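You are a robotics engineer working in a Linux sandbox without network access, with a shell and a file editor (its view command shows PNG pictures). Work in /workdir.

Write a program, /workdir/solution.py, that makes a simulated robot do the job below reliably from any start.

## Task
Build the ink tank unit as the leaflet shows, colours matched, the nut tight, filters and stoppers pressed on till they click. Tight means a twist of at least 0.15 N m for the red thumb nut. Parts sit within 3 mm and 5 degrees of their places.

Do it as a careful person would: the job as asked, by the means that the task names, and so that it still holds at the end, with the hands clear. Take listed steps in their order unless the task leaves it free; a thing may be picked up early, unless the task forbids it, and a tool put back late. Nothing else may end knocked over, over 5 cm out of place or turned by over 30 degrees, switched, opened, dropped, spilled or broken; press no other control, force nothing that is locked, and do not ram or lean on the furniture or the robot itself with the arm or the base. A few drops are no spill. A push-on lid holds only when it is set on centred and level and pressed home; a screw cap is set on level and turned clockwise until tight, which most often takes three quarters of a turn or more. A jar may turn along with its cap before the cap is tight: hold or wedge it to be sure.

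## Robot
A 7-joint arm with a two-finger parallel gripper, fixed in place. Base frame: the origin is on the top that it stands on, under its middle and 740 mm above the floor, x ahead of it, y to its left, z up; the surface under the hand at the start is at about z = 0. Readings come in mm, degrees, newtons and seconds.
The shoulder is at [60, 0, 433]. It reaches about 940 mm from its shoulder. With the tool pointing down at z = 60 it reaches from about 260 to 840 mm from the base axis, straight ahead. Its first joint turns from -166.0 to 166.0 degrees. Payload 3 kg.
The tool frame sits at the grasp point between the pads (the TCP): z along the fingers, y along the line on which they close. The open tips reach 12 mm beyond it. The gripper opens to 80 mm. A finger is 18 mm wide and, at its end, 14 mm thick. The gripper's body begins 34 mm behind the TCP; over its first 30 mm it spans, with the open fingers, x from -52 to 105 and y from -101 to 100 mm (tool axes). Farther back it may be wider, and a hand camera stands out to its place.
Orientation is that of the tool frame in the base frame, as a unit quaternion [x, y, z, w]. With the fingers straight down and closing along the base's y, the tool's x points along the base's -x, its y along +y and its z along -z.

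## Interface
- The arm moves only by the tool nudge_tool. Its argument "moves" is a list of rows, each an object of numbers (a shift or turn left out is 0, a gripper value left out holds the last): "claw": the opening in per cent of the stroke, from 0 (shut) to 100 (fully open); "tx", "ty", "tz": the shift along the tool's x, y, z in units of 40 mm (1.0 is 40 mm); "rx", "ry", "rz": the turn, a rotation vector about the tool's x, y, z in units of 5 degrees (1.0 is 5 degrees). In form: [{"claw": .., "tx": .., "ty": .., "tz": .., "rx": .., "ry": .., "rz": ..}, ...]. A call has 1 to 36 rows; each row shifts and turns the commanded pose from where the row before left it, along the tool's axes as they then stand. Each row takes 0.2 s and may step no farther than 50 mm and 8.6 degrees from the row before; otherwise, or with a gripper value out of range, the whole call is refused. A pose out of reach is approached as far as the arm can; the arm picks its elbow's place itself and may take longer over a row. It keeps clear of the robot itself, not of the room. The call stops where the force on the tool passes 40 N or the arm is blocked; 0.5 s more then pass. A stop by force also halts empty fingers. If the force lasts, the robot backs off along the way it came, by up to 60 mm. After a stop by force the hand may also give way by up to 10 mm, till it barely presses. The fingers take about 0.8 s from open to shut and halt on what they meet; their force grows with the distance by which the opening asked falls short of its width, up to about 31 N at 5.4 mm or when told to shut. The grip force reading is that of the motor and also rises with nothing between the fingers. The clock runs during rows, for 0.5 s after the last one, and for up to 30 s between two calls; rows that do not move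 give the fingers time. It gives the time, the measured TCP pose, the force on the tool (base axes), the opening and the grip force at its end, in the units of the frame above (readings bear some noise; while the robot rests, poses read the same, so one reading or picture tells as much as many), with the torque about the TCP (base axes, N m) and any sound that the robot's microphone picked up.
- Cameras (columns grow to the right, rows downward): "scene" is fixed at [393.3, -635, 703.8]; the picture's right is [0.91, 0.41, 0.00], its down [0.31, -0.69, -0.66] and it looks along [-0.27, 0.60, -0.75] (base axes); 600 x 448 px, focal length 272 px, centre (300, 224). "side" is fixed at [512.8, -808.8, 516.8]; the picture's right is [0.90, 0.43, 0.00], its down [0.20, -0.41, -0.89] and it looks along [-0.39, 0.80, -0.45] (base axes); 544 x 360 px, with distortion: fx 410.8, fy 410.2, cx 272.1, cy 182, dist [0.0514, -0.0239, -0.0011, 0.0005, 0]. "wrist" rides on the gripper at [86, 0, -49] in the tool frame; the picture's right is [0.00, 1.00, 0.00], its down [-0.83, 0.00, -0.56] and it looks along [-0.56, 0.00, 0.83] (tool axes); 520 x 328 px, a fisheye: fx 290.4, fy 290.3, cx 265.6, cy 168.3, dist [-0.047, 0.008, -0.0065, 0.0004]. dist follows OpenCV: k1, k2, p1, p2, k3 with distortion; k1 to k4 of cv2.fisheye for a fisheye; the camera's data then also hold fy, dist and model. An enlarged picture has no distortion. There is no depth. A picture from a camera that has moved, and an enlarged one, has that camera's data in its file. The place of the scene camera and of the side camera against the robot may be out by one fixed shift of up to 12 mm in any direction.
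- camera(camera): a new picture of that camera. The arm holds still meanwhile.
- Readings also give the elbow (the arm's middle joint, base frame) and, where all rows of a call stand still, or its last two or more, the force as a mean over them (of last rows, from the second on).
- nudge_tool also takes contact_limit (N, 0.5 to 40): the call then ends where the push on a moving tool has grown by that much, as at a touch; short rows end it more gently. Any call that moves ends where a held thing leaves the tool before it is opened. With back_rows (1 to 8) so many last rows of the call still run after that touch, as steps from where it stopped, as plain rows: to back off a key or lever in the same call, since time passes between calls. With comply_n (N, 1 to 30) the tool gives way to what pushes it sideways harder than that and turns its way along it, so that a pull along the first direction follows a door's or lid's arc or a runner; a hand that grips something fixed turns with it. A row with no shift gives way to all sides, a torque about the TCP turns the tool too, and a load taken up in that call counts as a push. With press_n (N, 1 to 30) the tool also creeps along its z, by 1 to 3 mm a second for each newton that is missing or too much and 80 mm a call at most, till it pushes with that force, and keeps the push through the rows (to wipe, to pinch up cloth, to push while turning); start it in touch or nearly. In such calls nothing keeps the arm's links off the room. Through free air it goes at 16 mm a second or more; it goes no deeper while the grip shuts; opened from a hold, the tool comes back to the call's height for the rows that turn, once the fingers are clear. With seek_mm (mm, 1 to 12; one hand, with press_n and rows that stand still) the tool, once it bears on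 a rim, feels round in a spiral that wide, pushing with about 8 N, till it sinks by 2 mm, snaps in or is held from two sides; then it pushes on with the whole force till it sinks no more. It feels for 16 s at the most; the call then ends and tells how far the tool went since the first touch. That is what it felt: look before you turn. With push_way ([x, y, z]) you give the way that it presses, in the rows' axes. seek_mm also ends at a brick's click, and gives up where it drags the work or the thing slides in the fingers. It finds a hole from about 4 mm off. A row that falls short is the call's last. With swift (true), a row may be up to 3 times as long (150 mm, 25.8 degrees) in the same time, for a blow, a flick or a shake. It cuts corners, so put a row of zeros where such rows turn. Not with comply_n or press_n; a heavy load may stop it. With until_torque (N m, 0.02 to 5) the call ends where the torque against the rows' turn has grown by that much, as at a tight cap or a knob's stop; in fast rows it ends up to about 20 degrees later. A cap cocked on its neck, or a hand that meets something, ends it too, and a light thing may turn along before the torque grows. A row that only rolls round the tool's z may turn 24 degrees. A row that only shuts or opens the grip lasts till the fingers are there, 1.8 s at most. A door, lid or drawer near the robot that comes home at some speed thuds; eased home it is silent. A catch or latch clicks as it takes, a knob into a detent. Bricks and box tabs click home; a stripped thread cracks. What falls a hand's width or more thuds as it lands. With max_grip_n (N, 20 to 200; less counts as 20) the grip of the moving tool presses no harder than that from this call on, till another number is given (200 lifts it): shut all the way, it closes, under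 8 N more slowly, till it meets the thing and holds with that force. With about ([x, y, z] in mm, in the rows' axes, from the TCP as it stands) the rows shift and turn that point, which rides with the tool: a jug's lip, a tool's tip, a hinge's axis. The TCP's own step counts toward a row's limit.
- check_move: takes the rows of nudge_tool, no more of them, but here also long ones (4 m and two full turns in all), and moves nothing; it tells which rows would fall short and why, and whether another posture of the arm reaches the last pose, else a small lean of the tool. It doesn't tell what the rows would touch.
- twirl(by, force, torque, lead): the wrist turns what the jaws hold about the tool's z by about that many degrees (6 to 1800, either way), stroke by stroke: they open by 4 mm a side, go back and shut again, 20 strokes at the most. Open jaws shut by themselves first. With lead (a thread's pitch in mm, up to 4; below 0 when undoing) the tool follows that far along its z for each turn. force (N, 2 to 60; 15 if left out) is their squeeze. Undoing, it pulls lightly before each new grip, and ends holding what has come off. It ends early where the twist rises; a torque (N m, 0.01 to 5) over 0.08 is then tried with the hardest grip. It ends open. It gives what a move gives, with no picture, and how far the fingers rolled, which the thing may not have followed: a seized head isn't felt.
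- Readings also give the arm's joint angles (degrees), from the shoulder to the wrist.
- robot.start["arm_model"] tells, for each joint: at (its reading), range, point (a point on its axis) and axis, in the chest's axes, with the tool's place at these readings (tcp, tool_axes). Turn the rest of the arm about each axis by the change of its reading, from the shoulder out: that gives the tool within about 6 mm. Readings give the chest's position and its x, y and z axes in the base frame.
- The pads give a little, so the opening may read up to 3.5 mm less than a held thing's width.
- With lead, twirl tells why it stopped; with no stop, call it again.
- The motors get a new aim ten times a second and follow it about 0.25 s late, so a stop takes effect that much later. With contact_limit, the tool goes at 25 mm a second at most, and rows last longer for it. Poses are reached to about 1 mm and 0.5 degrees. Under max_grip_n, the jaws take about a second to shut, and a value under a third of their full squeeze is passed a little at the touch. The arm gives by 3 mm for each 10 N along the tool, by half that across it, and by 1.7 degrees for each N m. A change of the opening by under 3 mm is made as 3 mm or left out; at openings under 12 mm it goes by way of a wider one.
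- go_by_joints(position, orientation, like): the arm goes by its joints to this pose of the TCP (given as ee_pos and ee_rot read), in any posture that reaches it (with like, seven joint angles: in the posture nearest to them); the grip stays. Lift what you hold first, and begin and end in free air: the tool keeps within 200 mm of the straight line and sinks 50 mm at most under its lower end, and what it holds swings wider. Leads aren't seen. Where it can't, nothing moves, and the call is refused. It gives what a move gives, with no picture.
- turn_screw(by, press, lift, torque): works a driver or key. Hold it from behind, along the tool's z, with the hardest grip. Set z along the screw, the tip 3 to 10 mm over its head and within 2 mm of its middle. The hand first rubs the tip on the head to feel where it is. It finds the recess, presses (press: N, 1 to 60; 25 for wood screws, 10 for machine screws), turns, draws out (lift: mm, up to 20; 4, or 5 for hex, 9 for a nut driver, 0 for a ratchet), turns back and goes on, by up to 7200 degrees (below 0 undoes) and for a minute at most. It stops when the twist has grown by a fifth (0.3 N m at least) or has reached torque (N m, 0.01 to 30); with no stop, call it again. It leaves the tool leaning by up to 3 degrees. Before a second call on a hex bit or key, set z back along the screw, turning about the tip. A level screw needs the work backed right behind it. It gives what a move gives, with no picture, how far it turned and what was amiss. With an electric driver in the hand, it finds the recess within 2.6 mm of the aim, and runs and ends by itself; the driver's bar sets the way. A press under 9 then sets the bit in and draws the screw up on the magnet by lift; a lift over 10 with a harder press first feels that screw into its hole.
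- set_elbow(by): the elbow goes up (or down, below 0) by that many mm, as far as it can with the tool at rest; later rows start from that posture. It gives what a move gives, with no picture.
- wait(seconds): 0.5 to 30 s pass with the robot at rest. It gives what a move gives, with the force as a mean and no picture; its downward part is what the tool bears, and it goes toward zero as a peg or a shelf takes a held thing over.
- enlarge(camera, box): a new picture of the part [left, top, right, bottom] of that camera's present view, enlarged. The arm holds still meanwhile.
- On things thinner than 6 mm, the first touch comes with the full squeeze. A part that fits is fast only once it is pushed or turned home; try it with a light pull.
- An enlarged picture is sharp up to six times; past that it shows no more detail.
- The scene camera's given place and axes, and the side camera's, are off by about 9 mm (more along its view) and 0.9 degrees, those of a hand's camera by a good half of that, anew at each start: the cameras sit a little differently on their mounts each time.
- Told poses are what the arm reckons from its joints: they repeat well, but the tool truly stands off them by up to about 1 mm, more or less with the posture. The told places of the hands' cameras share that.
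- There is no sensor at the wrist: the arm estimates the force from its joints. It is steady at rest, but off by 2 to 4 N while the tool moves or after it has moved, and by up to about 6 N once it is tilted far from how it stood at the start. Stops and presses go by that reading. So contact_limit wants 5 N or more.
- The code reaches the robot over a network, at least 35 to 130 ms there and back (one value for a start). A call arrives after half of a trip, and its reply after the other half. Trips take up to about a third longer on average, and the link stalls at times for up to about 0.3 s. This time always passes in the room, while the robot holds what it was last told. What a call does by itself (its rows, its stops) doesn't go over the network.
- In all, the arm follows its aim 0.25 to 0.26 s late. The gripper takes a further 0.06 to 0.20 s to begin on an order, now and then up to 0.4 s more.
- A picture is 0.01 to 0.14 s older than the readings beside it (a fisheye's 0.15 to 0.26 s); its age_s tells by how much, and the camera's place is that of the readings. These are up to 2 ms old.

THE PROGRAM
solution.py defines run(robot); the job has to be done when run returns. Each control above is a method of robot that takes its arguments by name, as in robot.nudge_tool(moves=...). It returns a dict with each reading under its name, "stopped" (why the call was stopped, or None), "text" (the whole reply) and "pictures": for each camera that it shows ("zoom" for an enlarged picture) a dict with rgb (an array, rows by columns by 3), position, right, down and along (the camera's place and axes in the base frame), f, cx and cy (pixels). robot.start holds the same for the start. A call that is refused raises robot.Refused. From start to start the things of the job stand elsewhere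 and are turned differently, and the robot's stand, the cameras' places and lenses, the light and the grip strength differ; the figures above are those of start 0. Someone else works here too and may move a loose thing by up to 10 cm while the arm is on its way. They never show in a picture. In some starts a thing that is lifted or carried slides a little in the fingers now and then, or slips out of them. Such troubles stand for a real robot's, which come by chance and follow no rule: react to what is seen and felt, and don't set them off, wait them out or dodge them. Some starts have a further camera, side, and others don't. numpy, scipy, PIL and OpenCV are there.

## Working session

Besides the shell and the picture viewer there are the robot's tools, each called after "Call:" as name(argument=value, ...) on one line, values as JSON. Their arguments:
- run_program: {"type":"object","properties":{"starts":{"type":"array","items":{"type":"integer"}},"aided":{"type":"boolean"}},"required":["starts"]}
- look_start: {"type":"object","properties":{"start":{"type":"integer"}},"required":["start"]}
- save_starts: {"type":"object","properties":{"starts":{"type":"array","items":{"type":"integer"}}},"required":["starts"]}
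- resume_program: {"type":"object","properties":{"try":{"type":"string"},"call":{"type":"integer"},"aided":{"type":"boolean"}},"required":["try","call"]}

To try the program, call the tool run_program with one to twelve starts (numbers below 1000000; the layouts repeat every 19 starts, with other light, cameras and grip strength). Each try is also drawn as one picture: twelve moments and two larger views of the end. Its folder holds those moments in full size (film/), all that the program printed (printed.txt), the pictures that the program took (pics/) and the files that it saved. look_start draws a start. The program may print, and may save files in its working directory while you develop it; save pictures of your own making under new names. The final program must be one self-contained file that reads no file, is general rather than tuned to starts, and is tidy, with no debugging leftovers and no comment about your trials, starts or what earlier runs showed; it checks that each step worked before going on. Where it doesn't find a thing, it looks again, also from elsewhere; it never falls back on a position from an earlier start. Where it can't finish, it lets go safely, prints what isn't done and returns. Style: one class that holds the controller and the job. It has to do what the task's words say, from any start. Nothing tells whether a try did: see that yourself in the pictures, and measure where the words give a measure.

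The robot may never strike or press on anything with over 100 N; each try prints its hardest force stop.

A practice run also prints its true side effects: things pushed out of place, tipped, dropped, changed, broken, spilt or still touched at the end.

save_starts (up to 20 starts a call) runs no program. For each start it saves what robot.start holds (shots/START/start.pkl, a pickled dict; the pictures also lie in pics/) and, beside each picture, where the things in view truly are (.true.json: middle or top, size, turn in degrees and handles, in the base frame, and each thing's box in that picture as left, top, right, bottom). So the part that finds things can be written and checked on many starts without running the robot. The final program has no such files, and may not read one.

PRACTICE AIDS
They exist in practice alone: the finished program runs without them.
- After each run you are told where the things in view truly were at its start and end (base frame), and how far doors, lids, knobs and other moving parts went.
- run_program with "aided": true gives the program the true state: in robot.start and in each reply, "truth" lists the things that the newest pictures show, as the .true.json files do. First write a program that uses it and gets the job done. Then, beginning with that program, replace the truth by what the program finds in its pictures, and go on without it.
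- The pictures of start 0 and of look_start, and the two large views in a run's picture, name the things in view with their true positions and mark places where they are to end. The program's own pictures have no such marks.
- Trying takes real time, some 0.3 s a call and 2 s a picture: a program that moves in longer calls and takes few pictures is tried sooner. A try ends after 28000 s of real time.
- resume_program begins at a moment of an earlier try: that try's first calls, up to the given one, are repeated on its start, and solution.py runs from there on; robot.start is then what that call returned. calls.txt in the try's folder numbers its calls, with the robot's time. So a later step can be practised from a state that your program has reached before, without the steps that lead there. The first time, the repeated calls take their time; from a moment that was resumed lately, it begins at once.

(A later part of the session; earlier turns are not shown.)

```bash
cd /workdir && cat src/g_plan*
```

```text
    # ------------------------------------------------------------------ planning

    def ways_down(self, tools, boxes, opening, rise, closed=None, load=(), spare=0.0, back=raised):
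        """For tool poses that are come at from `rise` back, as a rule above: the joints there, and a cost (inf: barred)."""
        joints, costs = np.zeros((len(tools), 7)), np.full(len(tools), np.inf)
        gaps = np.where(self.clearance(tools, self.floors(), opening, closed, most=1.0) > 0, 8.0, 0.0)
        for lift in [height for height in (0, 4, 10, 20, 40, 70) if height < rise] + [rise]:
            free = gaps > 0
            gaps[free] = np.minimum(gaps[free], self.clearance(
                back(tools[free], lift), boxes, opening, None if lift else closed, load, most=8.0) - spare)
        free = np.flatnonzero(gaps > 0)
        if len(free):
            joints[free], costs[free] = self.postures(tools[free], boxes, back(tools[free], rise))
            costs[free] += 6 / (gaps[free] + 1)
        return joints, costs

    def holds(self, kind, frame):
        """How the pads may close on a thing.

        Each hold has the direction, the thing's width that way, good places for the pads' middle,
        points of which they must cover one, and a cost.
        """
        if kind == "holder":
            width, heights = NUT_HANDLE if self.things["thumb nut"].begun else STUD_HANDLE
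            walls = [(side * x, y, BAY_RIM + 1.5) for x in WALL_X for y in (6, 13) for side in (1, -1)]
            return [(frame[:3, 0], 3.5, walls, np.subtract(walls, (0, 0, 3)), 0)] + [
                (turn[:3, 1], width, on_axis(heights), on_axis((97, 103)), 4) for turn in spun(frame, 15)[:12]]
        if kind in ("tray", "rack"):
            rims = [np.array([np.insert([share, 1], axis, side) for side in (-1, 1) for share in np.linspace(-0.8, 0.8, 9)])
                    * (*np.subtract(TRAY_HALF, TRAY_RIM / 2), WOOD_TOP) for axis in (0, 1)]
            return [(frame[:3, axis], TRAY_RIM, rim, rim - (0, 0, 3), 0) for axis, rim in enumerate(rims)]
        along = on_axis(GRIP_AT[kind])
        if kind == "tank":
            core = list(product((-12, 0, 12), (-17, -8, 0, 8, 17), range(11, 72, 5)))
            return [(frame[:3, axis], 2 * TANK_HALF[axis], along, core, 0) for axis in (1, 0)]
        if kind == "bar":
            return [(frame[:3, axis], 2 * BAR_HALF[axis], along, list(product((-9, 0, 9), (-2, 2), (-2, 2))), 0) for axis in (1, 2)]
        (radius, foot, top, _, _), length = max(TURNED[kind]), TURNED[kind][-1][2]
        widest, ends = on_axis(np.linspace(foot + 1.5, top - 1.5, 6)), ring(min(TURNED[kind])[0] - 1.2, length / 2)
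        if abs(frame[2, 2]) > 0.8:
            return [(turn[:3, 1], 2 * radius, along, widest, 0) for turn in spun(frame, 15)[:12]]
        return [(frame[:3, 1], 2 * radius, along, widest, 0),
                (frame[:3, 2], length, [(0, y, length / 2) for y in (0, -4, 4)], ends, 3)]

    def grasps(self, kind, frame, awkward=0):
        """Ways to take a part at a pose: the tool's pose, the part's pose in the shut hand, widths and a cost.

        The pads may meet it askew or rolled; as they shut they square it up, unless it is a turned part that lies.
        Awkward grasps go farther in that, and the most awkward ones take it anywhere, even with the pads' edges.
        """
        floor, rolls = self.floor_at(frame[:3, 3]), (0, -10, 10, -20, 20)
        lying = bool(kind in TURNED and abs(frame[2, 2]) <= 0.8)
        if awkward:
            skews = list(product(range(-44, 45, 11) if lying else (0, -10, 10), rolls))
        else:
            skews = [(0, roll) for roll in rolls[:5 if kind == "bar" else 3 if lying else 1]] + [(-18, 0), (18, 0)] * lying
        found = []
        for normal, width, places, spots, penalty in self.holds(kind, frame):
            if abs(normal[2]) > 0.4:
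                continue
            places = carry(frame, places)
            if awkward > 1:
                start, step = (carry(frame, (0, 0, 45)), 10) if kind == "tank" else (places[0], 4)
                places = [start + step * (way * unit(np.cross(normal, (0, 0, 1))) + (0, 0, up))
                          for way in (0, -1, 1, -2, 2, -3, 3) for up in range(3 + (kind == "tank"))]
            for side, pitch, (skew, roll) in product((90, -90), PITCHES, skews):
                hand = hand_pose((0, 0, 0), heading(normal) + side + skew, pitch, roll)
                span = width + 0.2 * (abs(skew) + abs(roll) * (kind not in TURNED))
                lowest = carry(hand, corners(self.hand_boxes(span + SLACK)[-6:]))[:, 2].min()
                closing = normal if lying else hand[:3, 1] * np.sign(hand[:3, 1] @ normal)
                square = swung(np.eye(4), normal, closing, (0, 0, 0))
                for rank, place in enumerate(places):
                    tool = hand.copy()
                    tool[:3, 3], square[:3, 3] = place - PAD_Z * hand[:3, 2], place - square[:3, :3] @ place
                    rise = max(0.0, floor + 1.0 - lowest - tool[2, 3])
                    tool[2, 3] += rise
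                    grip = np.linalg.solve(tool, square @ frame)
                    if kind in ("nut", "bar") and grip[2, 2] > 0:
                        grip = grip @ pose((0, 0, 2 * MIDDLE[kind]), (180, 0, 0))
                    bites = np.min(PAD_HALF - np.abs(carry(grip, spots) - (0, 0, PAD_Z))[:, ::2], axis=1)
                    bite = np.sort(bites)[-1 - min(abs(skew) // 11, 3) * lying]
                    if bite > (1.5 if awkward > 1 else 2.5):
                        cost = penalty + rank / len(places) + abs(pitch) / 25 + abs(skew) / 5 + abs(roll) / 3 + rise / 8 + 20 / bite ** 2
                        found.append(SimpleNamespace(tool=tool, grip=grip, width=width, span=span, opening=span + SLACK, cost=cost))
        return [self.snug(kind, grasp) for grasp in found] if awkward > 1 and lying else found

    @staticmethod
    def snug(kind, grasp):
        """A grasp of a turned part, with the fingers opened only just round what lies between them."""
        skin = carry(grasp.grip, skin_of(kind))
        between = skin[(np.abs(skin[:, 0]) < PAD_HALF[0] + 1.5) & (skin[:, 2] < FINGER_TIP + 1.5), 1]
        centring = pose((0, (between.min() + between.max()) / 2, 0))
        grasp.tool, grasp.grip = grasp.tool @ centring, np.linalg.solve(centring, grasp.grip)
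        grasp.span = np.ceil(np.ptp(between))
        grasp.opening = grasp.span + 3
        return grasp

    def takes(self, thing, grasps):
        """Those of the grasps that the arm can make, cheapest first, and only one of those that hold the part alike."""
        boxes, own = self.obstacles(thing), self.solids(thing.kind, thing.pose)
        if thing is self.holder:
            del own[1]  # the bays, which the fingers may enter
        for opening, width in {(grasp.opening, grasp.width) for grasp in grasps}:
            alike = [grasp for grasp in grasps if (grasp.opening, grasp.width) == (opening, width)]
            tools = np.array([grasp.tool for grasp in alike])
            joints, costs = self.ways_down(tools, boxes, opening, APPROACH, closed=width)
            barred = costs == np.inf
            joints[barred], costs[barred] = self.ways_down(tools[barred], boxes, opening, APPROACH, closed=width, back=backed)
            costs[self.clearance(tools, own, opening, most=2.0) < 0.8] = np.inf
            for grasp, above, cost, slanting in zip(alike, joints, costs, barred):
                repeats = sum(np.abs(grasp.tool[:3, :3] - tool[:3, :3]).max() < 0.2 for tool in thing.failed)
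                grasp.joints, grasp.cost = above, grasp.cost + cost + 5 * repeats + 3 * slanting
                grasp.start = (backed if slanting else raised)(grasp.tool, APPROACH) if cost < np.inf else None
        found = {}
        for grasp in sorted((grasp for grasp in grasps if grasp.cost < np.inf), key=lambda grasp: grasp.cost):
            key = grasp.grip[:3, 2 * (thing.kind in TURNED):] * (20, 20, 20, 1)[2 * (thing.kind in TURNED):]
            found.setdefault(tuple(np.round(key).astype(int).ravel()), grasp)
        return list(found.values())

    def seat(self, thing):
        """The pose that a part has in the finished unit."""
        top = BAY_FLOOR + TANK_HEIGHT
        if thing.kind in PORT_Y:
            sunk = TANK_HEIGHT + PORT_HEIGHT - ENTRY[thing.kind]
            return self.things[f"{thing.colour} tank"].pose @ pose((0, PORT_Y[thing.kind], sunk))
        return self.holder.pose @ pose({"tank": (BAY_X.get(thing.colour, 0), 0, BAY_FLOOR),
                                        "bar": (0, 0, top + BAR_HALF[2]),
                                        "nut": (0, 0, top + 2 * BAR_HALF[2])}[thing.kind])

    @staticmethod
    def fit_grip(kind, grip):
        """Whether a part that lies so in the hand can be set into the unit."""
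        if kind in ("tank", "bar"):
            return abs(grip[1, 1]) > 0.99 and lean_of(grip) < (47 if kind == "tank" else 25)
        return abs(grip[1, 2]) < 0.1 and lean_of(grip) < (3 if kind == "nut" else 55)

    def twirl_costs(self, joints):
        """Costs of postures for turning the nut, which rolls the fifth and the last joint forward."""
        return np.abs(joints[:, 6] - self.limits[6].mean() + 70) / 20 + np.maximum(joints[:, 4] - 60, 0) / 5

    def setting(self, thing, grip, width, spare=0.4):
        """The cheapest way to set a part, held so, into the unit: its turn on its seat, the joints above and a cost."""
        spins = spun(np.eye(4), {"tank": 360, "bar": 180, "nut": 20}.get(thing.kind, 10))
        joints, costs = self.ways_down(self.seat(thing) @ spins @ np.linalg.inv(grip), self.obstacles(thing),
                                       width + RELEASE, HOVER[thing.kind], closed=width - 2, spare=spare)
        if thing.kind == "nut":
            costs += self.twirl_costs(joints)
        return SimpleNamespace(spin=spins[costs.argmin()], joints=joints[costs.argmin()], cost=costs.min())

    def direct_take(self, thing):
        """The best grasp with which the part can go straight into the unit, or None."""
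        best, least, floor = None, np.inf, np.inf
        grasps = [grasp for grasp in self.grasps(thing.kind, thing.pose) if self.fit_grip(thing.kind, grasp.grip)]
        for take in self.takes(thing, grasps)[:40]:
            if take.cost + min(floor, 8) - 2 < least:
                cost = self.setting(thing, take.grip, take.width).cost
                floor = min(floor, cost)
                if take.cost + cost < least:
                    best, least = take, take.cost + cost
        return best

    def free_spots(self, thing):
        """Clear places on the table or in a tray, between the things that were found there."""
        radius = {"bar": 105, "tank": 42}.get(thing.kind, 32)
        spots = np.array([spot for spot in carry(self.holder.pose, list(product(range(-520, 521, 40), range(-280, 281, 40), [0])))
                          if cv2.pointPolygonTest(self.known_ground, (spot[0], spot[1]), True) > 25])
        frames = np.array([[pose(spot + (0, 0, 61))] for spot in spots])
        boxes = self.obstacles(thing) + self.solids("holder", self.holder.home)
        gaps = box_gaps(frames, np.array([(radius, radius, 60.0)]), boxes, most=50.0)
        chosen = []
        for index in np.argsort(np.linalg.norm(spots - self.middle(thing), axis=1) / 20 - gaps):
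            if gaps[index] > -70 * (thing.kind == "bar") and all(np.linalg.norm(spots[index] - spot) > 70 for spot in chosen):
                chosen.append(spots[index])
        if not chosen:
            raise RuntimeError(f"I find no clear place for the {thing.name}")
        return chosen[:12]

    def resting_poses(self, thing):
        """Sets of poses on clear places for a part, the best set first: upright, lying if it rolls, and as it lay.

        Each pose has a cost, which is low where the part can be taken so as to set it in, or else to stand it up.
        """
        spots, boxes, up = self.free_spots(thing), self.obstacles(thing), np.abs(thing.pose[2, :3]).argmax()
        flat = swung(thing.pose, thing.pose[:3, up] * thing.pose[2, up], (0, 0, 1), (0, 0, 0))
        for attitude in [np.eye(4)] + [pose(turn=(0, 90, 0))] * (thing.kind in TURNED) + [flat]:
            frame = pose(-self.middle(thing, attitude)) @ attitude
            frame = raised(frame, -corners(self.solids(thing.kind, frame))[:, 2].min())
            goals = np.array([turn @ frame for spot in spots for turn in spun(pose((*spot[:2], self.floor_at(spot))), 20)])
            costs = np.full(len(goals), 30.0)
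            grasps = sorted((grasp for grasp in self.grasps(thing.kind, goals[0]) if lean_of(grasp.grip) < 55),
                            key=lambda grasp: (not self.fit_grip(thing.kind, grasp.grip), grasp.cost))
            fit = (grasp for grasp in grasps[:20] if self.setting(thing, grasp.grip, grasp.width).cost < np.inf)
            if grasps:
                grasp = next(fit, grasps[0])
                tools = goals @ np.linalg.inv(goals[0]) @ grasp.tool
                costs = np.minimum(costs, self.ways_down(tools, boxes, grasp.opening, APPROACH)[1])
            yield goals, costs + np.linalg.norm(goals[:, :2, 3] - self.middle(thing)[:2], axis=1) / 150

    def laying(self, thing, grip, width, goals, costs):
        """The cheapest way to put a part, held so, down at one of the goals: the tool's pose, the joints above, a cost.

        Where the hand needs the room, the part is let go a little tilted, or just off the floor if it is to lie.
        """
        if thing.kind in TURNED:
            grip = grip @ pose(turn=(0, 0, heading(grip[2])))
        load, boxes, lying = self.solids(thing.kind, grip, 3.0), self.obstacles(thing), bool(abs(goals[0][2, 2]) < 0.9)
        fingers = [(frame, half + 0.5) for frame, half in self.hand_boxes(width + SLACK)[-6:]]
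        outermost = corners(self.solids(thing.kind, grip) + fingers * lying).T
        floors = goals[:, 2, 3] + (goals[:, 2, :3] @ corners(self.solids(thing.kind, np.eye(4))).T).min(axis=1)
        tilts = (6, 9, 12, 15) + (22, 30) * lying
        for limit, tilt in product((25, np.inf), [0] + [way * tilt for tilt in tilts for way in (1, -1)]):
            tools = goals @ np.linalg.inv(grip) @ pose(turn=(0, tilt, 0))
            tools[:, 2, 3] = floors - (tools[:, 2, :3] @ outermost).min(axis=1)
            some = np.flatnonzero((tools[:, 2, 2] < -0.55) & (costs < limit))
            joints, extra = self.ways_down(tools[some], boxes, width + SLACK, APPROACH, load=load)
            extra += costs[some] + abs(tilt) / 2
            if extra.min(initial=np.inf) < np.inf:
                return SimpleNamespace(tool=tools[some[extra.argmin()]], joints=joints[extra.argmin()], cost=extra.min())
        return None

    def roundabout_take(self, thing, awkward):
        """A grasp with which the part can be put down again so that it is better to take, or None."""
        takes, best, least = {}, None, np.inf
        for take in self.takes(thing, self.grasps(thing.kind, thing.pose, awkward)):
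            takes.setdefault(tuple(np.round(20 * take.grip[:3, 2]).astype(int)), take)
        for goals, costs in self.resting_poses(thing) if takes else []:
            for take in takes.values():
                laying = take.cost + 6 < least and self.laying(thing, take.grip, take.width, goals, costs)
                if laying and take.cost + laying.cost < least:
                    best, least = take, take.cost + laying.cost
            if best:
                break
        return best

    def cargo(self, carrier):
        """The parts that lie on a tray or sit in the unit."""
        return self.riders(carrier) + [part for part in self.things.values() if carrier.colour == "wood" and part.kind in ENTRY
                                       and on_tray(carrier.pose, self.middle(part))]

    def ease(self, thing):
        """A measure of how many ways there are to take a part, and how good they are."""
        return sum(take.cost ** -2 for take in self.takes(thing, self.grasps(thing.kind, thing.pose, 2)))

    def tray_shifts(self, thing):
        """Small shifts of a tray that would give the hand more room at a part on it or beside it, the best first."""
        found, start, least = [], thing.pose, 2 * self.ease(thing)
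        for tray, turn in product(self.trays, spun(np.eye(4), 30)):
            before, cargo = tray.pose, self.cargo(tray)
            way = tray.home[:3, 3] + TRAY_PLAY * turn[:3, 0] - before[:3, 3]
            steps = np.array([pose(share * way) for share in np.linspace(0, 1, 21)])
            shift = steps[np.argmin(np.append(self.clear_steps(tray, steps), False)) - 1]
            if on_tray(before, self.middle(thing), 40) and np.linalg.norm(shift[:3, 3]) > 15:
                tray.pose, thing.pose = shift @ before, shift @ start if any(part is thing for part in cargo) else start
                found.append((self.ease(thing), tray, shift[:3, 3]))
                tray.pose, thing.pose = before, start
        return [option[1:] for option in sorted(found, key=lambda option: -option[0]) if option[0] > least]

    def clear_steps(self, thing, steps):
        """After which of some moves, the first of them none, the unit or a tray is clear of the things round it."""
        frames, halves = (np.array(column) for column in zip(*self.solids(thing.kind, thing.pose)[:4]))
        gaps = box_gaps(steps[:, None] @ frames, halves, self.obstacles(thing, *self.cargo(thing)))
        return gaps > min(gaps[0], 0) - 4

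    def way_up(self):
        """Tool poses that take the hand and its load up from where they are, round anything that overhangs them."""
        boxes, load, plans = self.obstacles(), self.load(), []
        least = min(self.clearance(self.tool, boxes, self.gap, load=load)[0] - 0.5, 2.0)
        for lift, far, angle in [(16, 0, 0)] + list(product((16, 2), (15, 25, 50, 75, 110), range(0, 360, 30))):
            aside = pose(turn=(0, 0, angle))[:3, 0] * far + (0, 0, 16)
            shifts = np.vstack([np.linspace((0, 0, lift), aside, 8), np.linspace(aside, aside + (0, 0, 110), 12)])
            gap = self.clearance(np.array([pose(shift) for shift in shifts]) @ self.tool, boxes, self.gap, load=load).min()
            if any(gap <= plan[0] for plan in plans):
                continue
            stations = [pose(shift) @ self.tool for shift in [(0, 0, lift), aside] * (far > 0) + [aside + (0, 0, APPROACH - 16)]]
            rows = [row for start, end in zip([self.tool] + stations, stations) for row in self.rows(end, 10.0, start=start)]
            if "fall short" not in self.robot.check_move(moves=rows)["text"]:
                plans.append((gap, stations))
                if gap > least:
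                    break
        return plans[-1][1] if plans else []
```

```bash
cd /workdir && cat src/h_job*; cat dev/log.py dev/rp.py dev/sub.py dev/g.sh
```

```text
    # ------------------------------------------------------------------ handling

    def lower(self, goal, slow):
        """Goes down to the goal, the last `slow` mm gently. Gives the height that is left if a touch stops it."""
        way = self.tool[:3, 3] - goal[:3, 3]
        above = pose(unit(way) * min(slow, np.linalg.norm(way))) @ goal
        reply = self.nudge(self.rows(above, 5.0) + self.rows(goal, 1.5, start=above), contact_limit=TOUCH)
        *aside, left = (self.tool - goal)[:3, 3]
        if max(np.linalg.norm(aside), abs(left) / 2) > 3 and not reply["stopped"]:
            raise RuntimeError("the arm doesn't reach down there")
        return left if reply["stopped"] or left > 2 else 0.0

    def press(self, force, **options):
        """Pushes straight down."""
        return self.nudge([{}] * 10, press_n=force, push_way=(-self.tool[2, :3]).tolist(), **options)

    def check_hold(self):
        if self.gap < self.held.width - 4:
            raise RuntimeError(f"the {self.held.name} slipped in the fingers")

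    def let_go(self, slack, rise):
        """Opens the fingers a little, notes where the part stays and goes up."""
        thing, self.held = self.held, None
        self.place(thing, self.tool @ thing.grip, 2.0)
        self.set_opening(max(thing.width + slack, self.gap))
        self.line(raised(self.tool, rise), 10.0)

    def rise(self):
        for station in self.way_up():
            self.line(station, 10.0)

    def close_on(self, thing, take):
        """Shuts the fingers on a thing, after a last look at it from just above."""
        thing.failed.append(take.tool)
        self.set_opening(take.opening)
        self.go(take.joints)
        before = thing.pose
        if thing.colour == "wood":
            self.watch_trays([self.look(take.tool[:3, 3], 250)])
        else:
            fit = self.settled(thing, before, [self.look(self.middle(thing), CLOSE_UP[thing.kind][1])])
            if fit.views and fit.share < SEEN - 0.1:
                raise RuntimeError(f"the {thing.name} is no longer where it was")
            self.place(thing, fit.pose)
        change = thing.pose @ np.linalg.inv(before)
        goal = change @ take.tool
        if np.linalg.norm(turn_of(change)) > 8 or np.linalg.norm((goal - take.tool)[:3, 3]) > 4:
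            raise RuntimeError(f"the {thing.name} has shifted")
        self.line(change @ take.start)
        if self.lower(goal, 4.0) > 3.0:
            raise RuntimeError(f"something was in the way of the fingers at the {thing.name}")
        miss = np.linalg.inv(self.tool) @ goal
        self.held, thing.grip, thing.width = thing, pose((0, -miss[1, 3], 0)) @ miss @ take.grip, take.width
        self.set_opening(0)
        self.rest()
        if not max(take.width - 4, 0.8) < self.gap < take.span + 1.5:
            self.let_go(SLACK, 0)
            raise RuntimeError(f"the fingers didn't get a good hold of the {thing.name}")
        thing.width = min(take.width, self.gap + 2.5)
        thing.failed.clear()

    def pick(self, thing, take):
        self.close_on(thing, take)
        self.rise()
        self.check_hold()

    def check_grip(self):
        """Sees how the part lies in the fingers."""
        thing = self.held
        self.check_hold()
        frame = self.tool @ thing.grip
        view = self.look(self.middle(thing, frame), {"tank": 130, "bar": 200}.get(thing.kind, 45))
        pads, fits, view.hand = self.tool @ pose((0, 0, PAD_Z)), [], view.hand[:6]
        slips = [(0, 0, 1), (0, 4, 1), (0, 0, 6)] + [(turn, 8, 6) for turn in (0, 10, -10, 22, -22, 40, -40)]
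        trials = [((0, turn, 0), search, (1.2, 0.3, 1.2, 0.7, play, 0.7)) for turn, search, play in slips]
        trials += [((x, 0, z), 2, (1.2, 1.2, 1.2, 6, 6, 6)) for x, z in product((-9, 9), repeat=2) if thing.kind in TURNED]
        for turn, search, spread in trials:
            guess = pads @ pose(turn=turn) @ np.linalg.inv(pads) @ frame
            fits.append(self.fit(thing, guess, [view], search, spread, pads, slop=0.1))
            fits[-1].evidence -= 0.1 * sum(spread)
            if fits[0].share > SEEN + 0.3:
                break
        best = best_of(fits)
        if best.share < SEEN - 0.1:
            raise RuntimeError(f"I can't make out how the {thing.name} lies in the fingers")
        thing.grip = np.linalg.inv(self.tool) @ best.pose

    def lay_down(self):
        """Lays the held part on a clear place, so that it is well to take again."""
        thing = self.held
        plan = next(filter(None, (self.laying(thing, thing.grip, thing.width, *rests) for rests in self.resting_poses(thing))), None)
        if plan is None:
            raise RuntimeError(f"I find no place to lay the {thing.name} down")
        self.go(plan.joints)
        self.check_hold()
        self.lower(raised(plan.tool, -4.0), 14.0)
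        self.let_go(SLACK, APPROACH)

    def cramped(self):
        """Whether the unit has been moved so near the robot's stand or the leaflet that the hand lacks room round it."""
        boxes = self.obstacles(*(thing for thing in self.things.values() if thing is not self.leaflet))
        here, there = box_gaps(raised(np.array([[self.holder.pose], [self.holder.home]]), 195), np.array([(125.0, 125.0, 135.0)]), boxes)
        return here < min(there - (25 if self.things["clamp bar"].seated else 4), 10)

    def slide(self, thing, way, turn=np.zeros(3)):
        """Slides the unit or a tray as far along a way as one grasp allows. Tells whether there was such a grasp."""
        start, cargo, grasps, plans = thing.pose, self.cargo(thing), self.grasps(thing.kind, thing.pose), []
        steps = np.array([pose(start[:3, 3] + share * way, share * turn) @ pose(-start[:3, 3]) for share in np.linspace(0, 1, 11)])
        boxes, free = self.obstacles(thing, *cargo), self.clear_steps(thing, steps)
        for grasp in grasps:
            grasp.cost += abs(np.cross((grasp.tool - start)[:3, 3], unit(way))[2]) / 20
        for take in self.takes(thing, grasps)[:40]:
            tools = steps @ take.tool
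            clear = free & (self.clearance(tools, boxes, take.opening) > 1) & self.follow(tools, take.joints)[1]
            count = np.argmin(np.append(clear, False))
            if (count - 1) / 10 * np.linalg.norm(way) > 12:
                plans.append((take.cost - count, take, steps[count - 1]))
        if plans:
            _, take, change = min(plans, key=lambda plan: plan[0])
            try:
                self.close_on(thing, take)
                self.nudge(self.rows(change @ self.tool, 4.0), contact_limit=DRAG)
            finally:
                if self.held:
                    self.let_go(SLACK, APPROACH)
                for part in cargo * (thing is not self.holder):
                    part.pose = thing.pose @ np.linalg.inv(start) @ part.pose
        return bool(plans)

    def slide_back(self):
        """Slides the unit towards its place. Tells whether there was a way to.

        The hand goes a little farther, as the unit lags behind it. It doesn't turn the unit by the nut.
        """
        holder = self.holder
        way = (holder.home - holder.pose)[:3, 3] * (1, 1, 0)
        turn = turn_of(holder.home @ np.linalg.inv(holder.pose)) * (not self.things["thumb nut"].begun)
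        holder.tries, holder.doubt = holder.tries + 1, 5.0
        slid = self.slide(holder, way + 15 * unit(way), turn)
        self.locate(holder)
        return slid

    def make_ready(self, thing):
        """Gets a part that can't go straight into the unit a step on: lays it anew, or slides a tray to make room."""
        take = next(filter(None, (self.roundabout_take(thing, awkward) for awkward in range(3))), None)
        if (not take or take.cost > 20) and any(self.slide(tray, way) for tray, way in self.tray_shifts(thing)):
            return
        if not take:
            raise RuntimeError(f"I find no way to take the {thing.name}")
        self.pick(thing, take)
        self.lay_down()

    # ------------------------------------------------------------------ assembling

    def sight_unit(self, thing):
        """Renews from here where the unit stands, and the tank on which a part is to sit. Gives the picture."""
        view = self.look(self.seat(thing)[:3, 3], 160)
        level = raised(self.holder.pose, TABLE - self.holder.pose[2, 3])
        fit = best_of(self.fit(self.holder, level, [view], search, (3, 3, 0.4, 0.05, 0.05, 1), slop=0.05) for search in (0, 6))
        if fit.share < SEEN - 0.15:
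            self.holder.doubt = 5.0
            raise RuntimeError("the unit is no longer where it was")
        self.place(self.holder, fit.pose)
        if thing.kind in PORT_Y:
            tank = self.things[f"{thing.colour} tank"]
            fit = self.fit(tank, tank.pose, [view], 1, (0.5, 0.5, 0.2, 0.2, 0.2, 0.7), slop=0.05)
            if fit.share > SEEN:
                self.place(tank, fit.pose)
        return view

    def over_seat(self, thing, frame):
        """How high a part at this pose is above its seat, or None if it isn't in line with that."""
        offset = np.linalg.inv(self.seat(thing)) @ frame
        upright = (abs(offset[2, 2]) if thing.kind in ("nut", "bar") else offset[2, 2]) > 0.985
        x, y, z = self.middle(thing, offset)
        return z - MIDDLE[thing.kind] if upright and np.hypot(x, y) < 4 else None

    def sight_in(self, thing):
        """Brings the held part over its seat by sight. Gives the tool's pose with the part home."""
        for _ in range(3):
            plan = self.setting(thing, thing.grip, thing.width, spare=-0.3)
            if plan.cost == np.inf or not self.fit_grip(thing.kind, thing.grip):
                raise RuntimeError(f"the {thing.name} can't be set in as it is held")
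            self.go(plan.joints)
            planned = self.seat(thing) @ plan.spin @ np.linalg.inv(thing.grip)
            self.check_grip()
            self.sight_unit(thing)
            goal = self.seat(thing) @ plan.spin @ np.linalg.inv(thing.grip)
            change = np.linalg.inv(planned) @ goal
            if np.linalg.norm(change[:3, 3]) < 4 and np.linalg.norm(turn_of(change)) < 3:
                self.line(raised(goal, self.tool[2, 3] - goal[2, 3]))
                return goal
        raise RuntimeError(f"the {thing.name} doesn't stay put in the fingers")

    def set_on(self, thing):
        """Feels the held part onto its seat, and presses it on if it is one that clicks."""
        entry, clicks = ENTRY[thing.kind], thing.kind in PORT_Y
        for _ in range(3):
            goal = self.sight_in(thing)
            self.clicked = False
            if self.lower(raised(goal, entry - 2), 6.0) < 0.5:
                self.lower(raised(goal, -1.0), 6.0)
            self.check_hold()
            if self.tool[2, 3] - goal[2, 3] > (8.0 if thing.kind == "nut" else 2.0) or clicks and not self.clicked:
                self.press(PRESS[thing.kind], seek_mm=3 if thing.kind in TURNED else 4)
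                self.check_hold()
            left = self.tool[2, 3] - goal[2, 3]
            if self.clicked or left < (entry - 1.5 if thing.kind in TURNED else 3.0):
                thing.begun = True
                return
            self.line(raised(self.tool, HOVER[thing.kind] - left), 10.0)
        raise RuntimeError(f"the {thing.name} doesn't go in")

    def height_on_seat(self, thing):
        """How far above its seat a part stands, as seen from here."""
        view, seat = self.sight_unit(thing), self.seat(thing)
        if thing.kind in TURNED:
            view = self.look(self.middle(thing, seat), 70)
        tilt = 3 if thing.kind in TURNED else 1
        fit = best_of(self.fit(thing, raised(seat, height), [view], search, (0.5, 0.5, 3, tilt, tilt, 1), slop=0.2)
                      for height in (0, 3, 6, 9) for search in (0, 2))
        height = self.over_seat(thing, fit.pose)
        if fit.share < SEEN - 0.05 or height is None:
            thing.begun = False
            raise RuntimeError(f"I don't see the {thing.name} on its seat")
        self.place(thing, raised(seat, height), 0.3)
        return height

    def come_over(self, thing, tools, opening):
        """Takes the empty hand above the best of some poses at a part on its seat. Gives that pose, set by sight."""
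        joints, costs = self.ways_down(tools, self.obstacles(thing), opening, HOVER[thing.kind])
        if thing.kind == "nut":
            costs += self.twirl_costs(joints)
        if costs.min() == np.inf:
            raise RuntimeError(f"I find no way to the {thing.name}")
        self.set_opening(opening)
        self.go(joints[costs.argmin()])
        before = thing.pose[:3, 3]
        self.height_on_seat(thing)
        goal = pose(thing.pose[:3, 3] - before) @ tools[costs.argmin()]
        self.line(raised(goal, self.tool[2, 3] - goal[2, 3]))
        return goal

    def tighten(self, nut):
        """Runs the nut down the stud till the twist is reached. Tells whether it was."""
        if self.held is None:
            grips = spun(hand_pose(carry(nut.pose, (0, 0, GRIP_AT["nut"][0] + PAD_Z)), 0), 20)
            if self.lower(self.come_over(nut, grips, nut.width + 12), 4.0) > 2:
                raise RuntimeError("something was in the way of the fingers at the nut")
            self.held, nut.grip = nut, np.linalg.inv(self.tool) @ nut.pose
        start, tight = self.tool[:2, 3], False
        for _ in range(14):
            tight = "rose to the torque" in self.note(self.robot.twirl(by=300, torque=TIGHT, lead=THREAD_PITCH))["text"]
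            if tight or self.room(self.joints)[:6].min() < 3 or np.linalg.norm(self.tool[:2, 3] - start) > 4:
                break
        self.let_go(SLACK, HOVER["nut"])
        return tight

    def press_home(self, thing):
        """Presses on a part's top with the shut fingers. Tells whether it clicked."""
        top = carry(thing.pose, (0, 0, TURNED[thing.kind][-1][2]))
        self.clicked = False
        self.lower(raised(self.come_over(thing, spun(hand_pose(top + (0, 0, FINGER_TIP), 0), 15), 0.0), -5.0), 9.0)
        self.press(PRESS[thing.kind] + 2)
        self.line(raised(self.tool, HOVER[thing.kind]), 10.0)
        return self.clicked

    def make_fast(self, thing):
        """Lets go of a part on its seat, tightens it or presses it home, and checks that it sits."""
        if thing.kind == "nut":
            sits = self.tighten(thing) and self.height_on_seat(thing) < 1.8
        elif thing.kind in PORT_Y:
            sits = self.held is thing and self.clicked
            if self.held:
                self.let_go(RELEASE, HOVER[thing.kind])
                self.place(thing, raised(self.seat(thing), 2.0), 0.3)
            sits = sits or self.press_home(thing) or self.press_home(thing) or self.height_on_seat(thing) < 0.7
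        else:
            if self.held:
                self.let_go(SLACK, 45.0)
            sits = thing.begun = self.height_on_seat(thing) < (4.0 if thing.kind == "bar" else 2.0)
        if not sits:
            raise RuntimeError(f"the {thing.name} doesn't sit fast yet")
        self.place(thing, self.seat(thing), 0.3)
        thing.seated = True

    # ------------------------------------------------------------------ the job

    def work_on(self, thing):
        """One go at a part: finds it, takes it, and builds it in or lays it down better."""
        if self.holder.doubt > 1:
            self.locate(self.holder)
        while self.cramped() and self.holder.tries < MOST_TRIES:
            if self.held:
                self.lay_down()
            if not self.slide_back():
                break
        if not (self.held or thing.begun):
            self.locate(thing)
            height = self.over_seat(thing, thing.pose)
            thing.begun = height is not None and height < (ENTRY[thing.kind] if thing.kind in TURNED else 2.0) and (
                thing.kind != "tank" or thing.pose[:3, 1] @ self.holder.pose[:3, 1] > 0)
        if not (self.held or thing.begun):
            self.watch_tanks(self.middle(thing))
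            take = self.direct_take(thing)
            if not take:
                return self.make_ready(thing)
            self.pick(thing, take)
        if not thing.begun:
            self.set_on(thing)
        self.make_fast(thing)

    def recover(self):
        """Gets the hand up after something went wrong, and empty unless it is the unit that has moved."""
        thing = self.held
        if thing:
            height = self.over_seat(thing, self.tool @ thing.grip)
            if thing.begun or height is not None and height < ENTRY[thing.kind] - 1.5:
                self.let_go(RELEASE if thing.kind in PORT_Y else SLACK, 0.0)
        self.rest()
        if self.held and self.gap < 2.5:
            self.held, fallen = None, self.tool @ thing.grip
            self.place(thing, raised(fallen, TABLE - corners(self.solids(thing.kind, fallen))[:, 2].min()), 5.0)
            thing.tries -= 0.8
        if self.tool[2, 3] < 160:
            self.rise()
        if self.held and self.holder.doubt <= 1:
            self.lay_down()

    def next_part(self):
        """The part to work on: of the first kind that isn't built in, one just lost, else the least troublesome."""
        for kind in ("tank", "bar", "nut", "filter", "stopper"):
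            waiting = [thing for thing in self.things.values() if thing.kind == kind and not thing.seated]
            if waiting:
                return self.held or min(waiting, key=lambda thing: (thing.doubt < 5 or thing.tries > 4, thing.tries // 2))
        return None

    def stand_clear(self):
        """Lets go of anything held where it can do no harm, and takes the hand away."""
        def set_down():
            if self.held:
                self.lower(raised(self.tool, -self.tool[2, 3]), 30.0)
                self.let_go(SLACK, APPROACH)

        for step in (self.recover, lambda: self.held and self.lay_down(), set_down, lambda: self.go_high(heading(self.tool[:3, 3]))):
            with suppress(RuntimeError, self.robot.Refused):
                step()

    def build(self):
        troubles = 0
        while (thing := self.next_part()) and thing.tries < MOST_TRIES and troubles < MOST_TROUBLES:
            try:
                if troubles:
                    self.recover()
                thing = self.next_part()
                thing.tries += 1
                if self.known_ground is None:
                    self.get_bearings()
                    self.survey()
                self.work_on(thing)
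                troubles = 0
            except (RuntimeError, self.robot.Refused) as trouble:
                print(f"Trouble with the {thing.name}: {trouble}.")
                troubles += 1
        self.stand_clear()
        missing = [thing.name for thing in self.things.values() if thing.kind in ENTRY and not thing.seated]
        print(f"Not done: {', '.join(missing)}." if missing else "The ink tank unit is built.")


def run(robot):
    InkUnitBuilder(robot).build()


# ---- practice harness
import time,pickle,copy,sys,traceback
np.set_printoptions(precision=1,suppress=True,linewidth=200)
LOG=open('log.txt','w'); FITS=[]; VIEWS=[]; CUR={}
def log(*a): print(*a,file=LOG,flush=True)
class Spy:
    def __init__(s,r): s.r=r; s.n=0; s.truth={}; s.t=0
    def __getattr__(s,k):
        a=getattr(s.r,k)
        if k in('start','Refused'): return a
        def call(**kw):
            s.n+=1
            try: r=a(**kw)
            except s.r.Refused as e: log('   #%d'%s.n,k,'REFUSED',e); s.n-=1; raise
            if k=='check_move':
                if 'short' in r['text']: log('   #%d'%s.n,k,r['text'][:150])
                return r
            s.t=r.get('time',s.t)
            for t in r.get('truth',[]) or []: s.truth[t['name']]=t
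            if k=='enlarge': s.rgb=r['pictures']['zoom']['rgb']; return r
            extra=[l for l in r['text'].split('\n') if l.strip() and not l.startswith(('time','ee_','force:','ft_','finger','gripper_','joint a','joints allow','mean force','elbow','chest','truth'))]
            opts={q:v for q,v in kw.items() if q in('contact_limit','press_n','seek_mm','by')}
            if opts or r['stopped'] or 'sound' in r['text'] or 'heard' in r['text'] or 'out of reach' in r['text'] or (k=='nudge_tool' and kw['moves'][0].get('claw')==0) or 0:
                log('   #%d'%s.n,k,opts,np.array(r['ee_pos']),'F',np.array(r['force']),'gap',r['finger_gap'],np.array(r['joint angles']).round() if k=='twirl' or r['stopped'] and 'limit' in r['stopped'] else '',' | '.join(extra).split('; the commanded')[0][:260],repr(r['heard']) if 'heard' in r else '')
            return r
        return call
def wrap(name,after=None,before=None):
    f=getattr(InkUnitBuilder,name)
    def g(self,*a,**k):
        if before: before(self,*a,**k)
        t0=time.process_time(); old=CUR.get('in'); CUR['in']=name if name not in('fit','sightings','settled','look') else old
        try: r=f(self,*a,**k)
        finally: CUR['in']=old
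        CUR['dt']=time.process_time()-t0
        if after: after(self,r,*a,**k)
        return r
    setattr(InkUnitBuilder,name,g)
def state(b): return copy.deepcopy(dict(things=b.things,held=b.held and b.held.name,mount=b.mount,tool=b.tool,joints=b.joints,gap=b.gap,known_ground=b.known_ground))
def terr(b,t,P):
    n={'holder':'ink tank holder','thumb nut':'red thumb nut'}.get(t.name,t.name.replace(' tank',' ink tank').replace(' filter',' air filter'))
    u=b.robot.truth.get(n)
    if not u or t.kind=='leaflet': return ''
    c=carry(P,(0,0,{'tank':41.5,'bar':0,'holder':52.5}.get(t.kind) if t.kind not in TURNED else TURNED[t.kind][-1][2]/2))
    return 'err %s'%(c-u['centre'])
def after_look(b,v,*a):
    v.id=len(VIEWS); VIEWS.append(dict(png=cv2.imencode('.jpg',b.robot.rgb,[1,98,cv2.IMWRITE_JPEG_SAMPLING_FACTOR,cv2.IMWRITE_JPEG_SAMPLING_FACTOR_444])[1],told=v.told,tool=v.tool,hand=v.hand,f=v.f,centre=v.centre,tag=CUR.get('in')))
wrap('look',after_look)
def after_fit(b,r,t,guess,views,*a,**k):
    if CUR.get('s') or t.kind=='fingers': return
    FITS.append(dict(name=t.name,views=[v.id for v in views],guess=guess,pose=r.pose,args=a,kw=k,state=state(b),tag=CUR.get('in'),fn='fit'))
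    d=r.pose@np.linalg.inv(guess)
    log('  fit%d'%(len(FITS)-1),CUR.get('in'),t.name,'share %.2f ev %.1f'%(r.share,r.evidence),'moved',b.middle(t,r.pose)-b.middle(t,guess),turn_of(d),terr(b,t,r.pose))
wrap('fit',after_fit)
def after_s(b,F,t,views,*a,**k):
    CUR['s']=0; FITS.append(dict(name=t.name,views=[v.id for v in views],pose=F[0].pose if F else None,args=a,kw=k,state=state(b),tag=CUR.get('in'),fn='sightings'))
    log('  sight%d'%(len(FITS)-1),CUR.get('in'),t.name,['%.2f/%.1f'%(f.share,f.evidence) for f in F[:3]],*([b.middle(t,F[0].pose),'axis',F[0].pose[:3,2],terr(b,t,F[0].pose)] if F else []),'%.1fs'%CUR['dt'])
wrap('sightings',after_s,lambda *a,**k:CUR.update(s=1))
for n in('get_bearings','survey','examine','locate','check_grip','sight_unit','watch_tanks','search','come_over'): wrap(n)
wrap('mount_by_fingers',lambda b,r:log('fingers',r[0]))
wrap('work_on',None,lambda b,t:log('== %s call %d t %.0f cpu %.0f'%(t.name,b.robot.n,b.robot.t,time.process_time())))
def after_take(b,r,t,*a):
    FITS.append(dict(name=t.name,state=state(b),fn='take'))
    log('  take%d'%(len(FITS)-1),None if r is None else 'cost %.1f w %.0f tool z %s at %s part in hand %s'%(r.cost,r.width,r.tool[:3,2].round(2).tolist(),r.tool[:3,3],r.grip[:3,3]),'%.1fs'%CUR['dt'])
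wrap('direct_take',after_take); wrap('roundabout_take',after_take); wrap('close_on'); wrap('tray_shifts',lambda b,r,t:log('  shifts',[x[1] for x in r],'%.1fs'%CUR['dt'])); wrap('slide',None,lambda b,t,w,*a:log('  SLIDE',t.name,w))
wrap('set_on',lambda b,r,t:log('  set_on done')); wrap('lower',lambda b,r,*a:log('  lower left %.1f'%r))
wrap('height_on_seat',lambda b,r,t:log('  height',r))
wrap('lay_down',lambda b,r:log('  laid'))
wrap('route',lambda b,r,j:r is None and log('  NO ROUTE',b.joints,j))
wrap('recover',None,lambda b:log('  RECOVER'))
wrap('face',lambda b,r,*a,**k:r or log('  NO FACE',a[:2]))
_print=print
def print(*a,**k):
    _print(*a,**k)
    if not k: log('!!',*a)
def run(robot):
    b=InkUnitBuilder(Spy(robot))
    try: b.build()
    finally:
        log('end t %.0f cpu %.0f calls %d'%(b.robot.t,time.process_time(),b.robot.n))
        pickle.dump((VIEWS,FITS,robot.start),open('fits.pkl','wb'))
"""replay helper: load fits.pkl of a run"""
import sys,pickle,copy,numpy as np,cv2,glob,os
from types import SimpleNamespace
np.set_printoptions(precision=1,suppress=True,linewidth=200)
src=''.join(open(f).read() for f in sorted(glob.glob('/workdir/src/[a-y]_*.py')))
exec(compile(src,'sol','exec'),globals())
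class Rb:
    class Refused(Exception): pass
def load(run):
    run=run if os.path.isdir(run) else glob.glob('/workdir/runs/'+run)[0]
    V,F,start=pickle.load(open(run+'/fits.pkl','rb'))
    for f in F: f.setdefault('tag',None)
    return SimpleNamespace(V=V,F=F,start=start,dir=run)
def builder(R,i):
    r=Rb(); r.start=R.start; b=InkUnitBuilder(r); s=copy.deepcopy(R.F[i]['state'])
    for n,t in s['things'].items(): vars(b.things[n]).update(vars(t))
    b.held=s['held'] and b.things[s['held']]
    for k in('mount','tool','joints','gap','known_ground'): setattr(b,k,s[k])
    for t in [b.holder]+b.trays:
        if t.home is None: t.home=s['home'] if t is b.holder and s.get('home') is not None else t.pose

    return b
def view(R,b,k):
    d=R.V[k]; rgb=cv2.imdecode(d['png'],1)
    v=SimpleNamespace(logs=np.log(cv2.GaussianBlur(rgb.astype(np.float32),(0,0),0.8)+12),blurred={},rgb=rgb,id=k,**{q:d[q] for q in('told','tool','hand','f','centre')})
    return b.settle_eye(v)
def overlay(b,v,items,h=420):
    im=np.ascontiguousarray(v.rgb[...,::-1]).copy()
    for (t,P),c in zip(items,[(0,255,0),(255,0,255),(0,255,255),(255,255,0)]*9):
        o=outline(v,t,P,0.8*GRAIN[t.kind]/2)
        for p in o.pixels: cv2.circle(im,(int(round(p[0])),int(round(p[1]))),1,c,-1)
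    return cv2.resize(im,(int(im.shape[1]*h/im.shape[0]),h),interpolation=cv2.INTER_AREA)
def sheet(ims,cols=3,path='/tmp/a.png'):
    w=max(i.shape[1] for i in ims); h=max(i.shape[0] for i in ims); rows=-(-len(ims)//cols)
    S=np.zeros((rows*h,cols*w,3),np.uint8)
    for k,i in enumerate(ims): S[k//cols*h:k//cols*h+i.shape[0],k%cols*w:k%cols*w+i.shape[1]]=i
    cv2.imwrite(path,S)
def show(R,ids,cols=3,h=380):
    ims=[]
    for i in ids:
        f=R.F[i]; b=builder(R,i); t=b.things[f['name']]
        for k in f['views'][:3]:
            im=overlay(b,view(R,b,k),[(t,f['pose'])] if f['pose'] is not None else [],h); cv2.putText(im,'%d %s'%(i,f['name']),(5,18),0,0.6,(255,255,255),2); ims.append(im)
    sheet(ims,cols)
if __name__=='__main__':
    show(load(sys.argv[1]),[int(a) for a in sys.argv[2:]])
def sub(f,a,b,n=1):
    f='/workdir/src/'+{'A':'a_head','B':'b_shapes','C':'c_motion','D':'d_look','E':'e_sight','F':'f_find','G':'g_plan','H':'h_job'}[f]+'.py'
    s=open(f).read(); assert s.count(a)>=1,(f,a); assert n==0 or s.count(a)==1,('many',f,a); open(f,'w').write(s.replace(a,b))
#!/bin/bash
# short digest of run logs
for d in /workdir/runs/$1*; do echo "#### $(basename $d)"; grep -E "!!|NO ROUTE|NO FACE|REFUSED|laid|^end|search|passed its|blocked|thud" $d/log.txt | grep -v "sight.* search" | cut -c1-${2:-170}; done
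```

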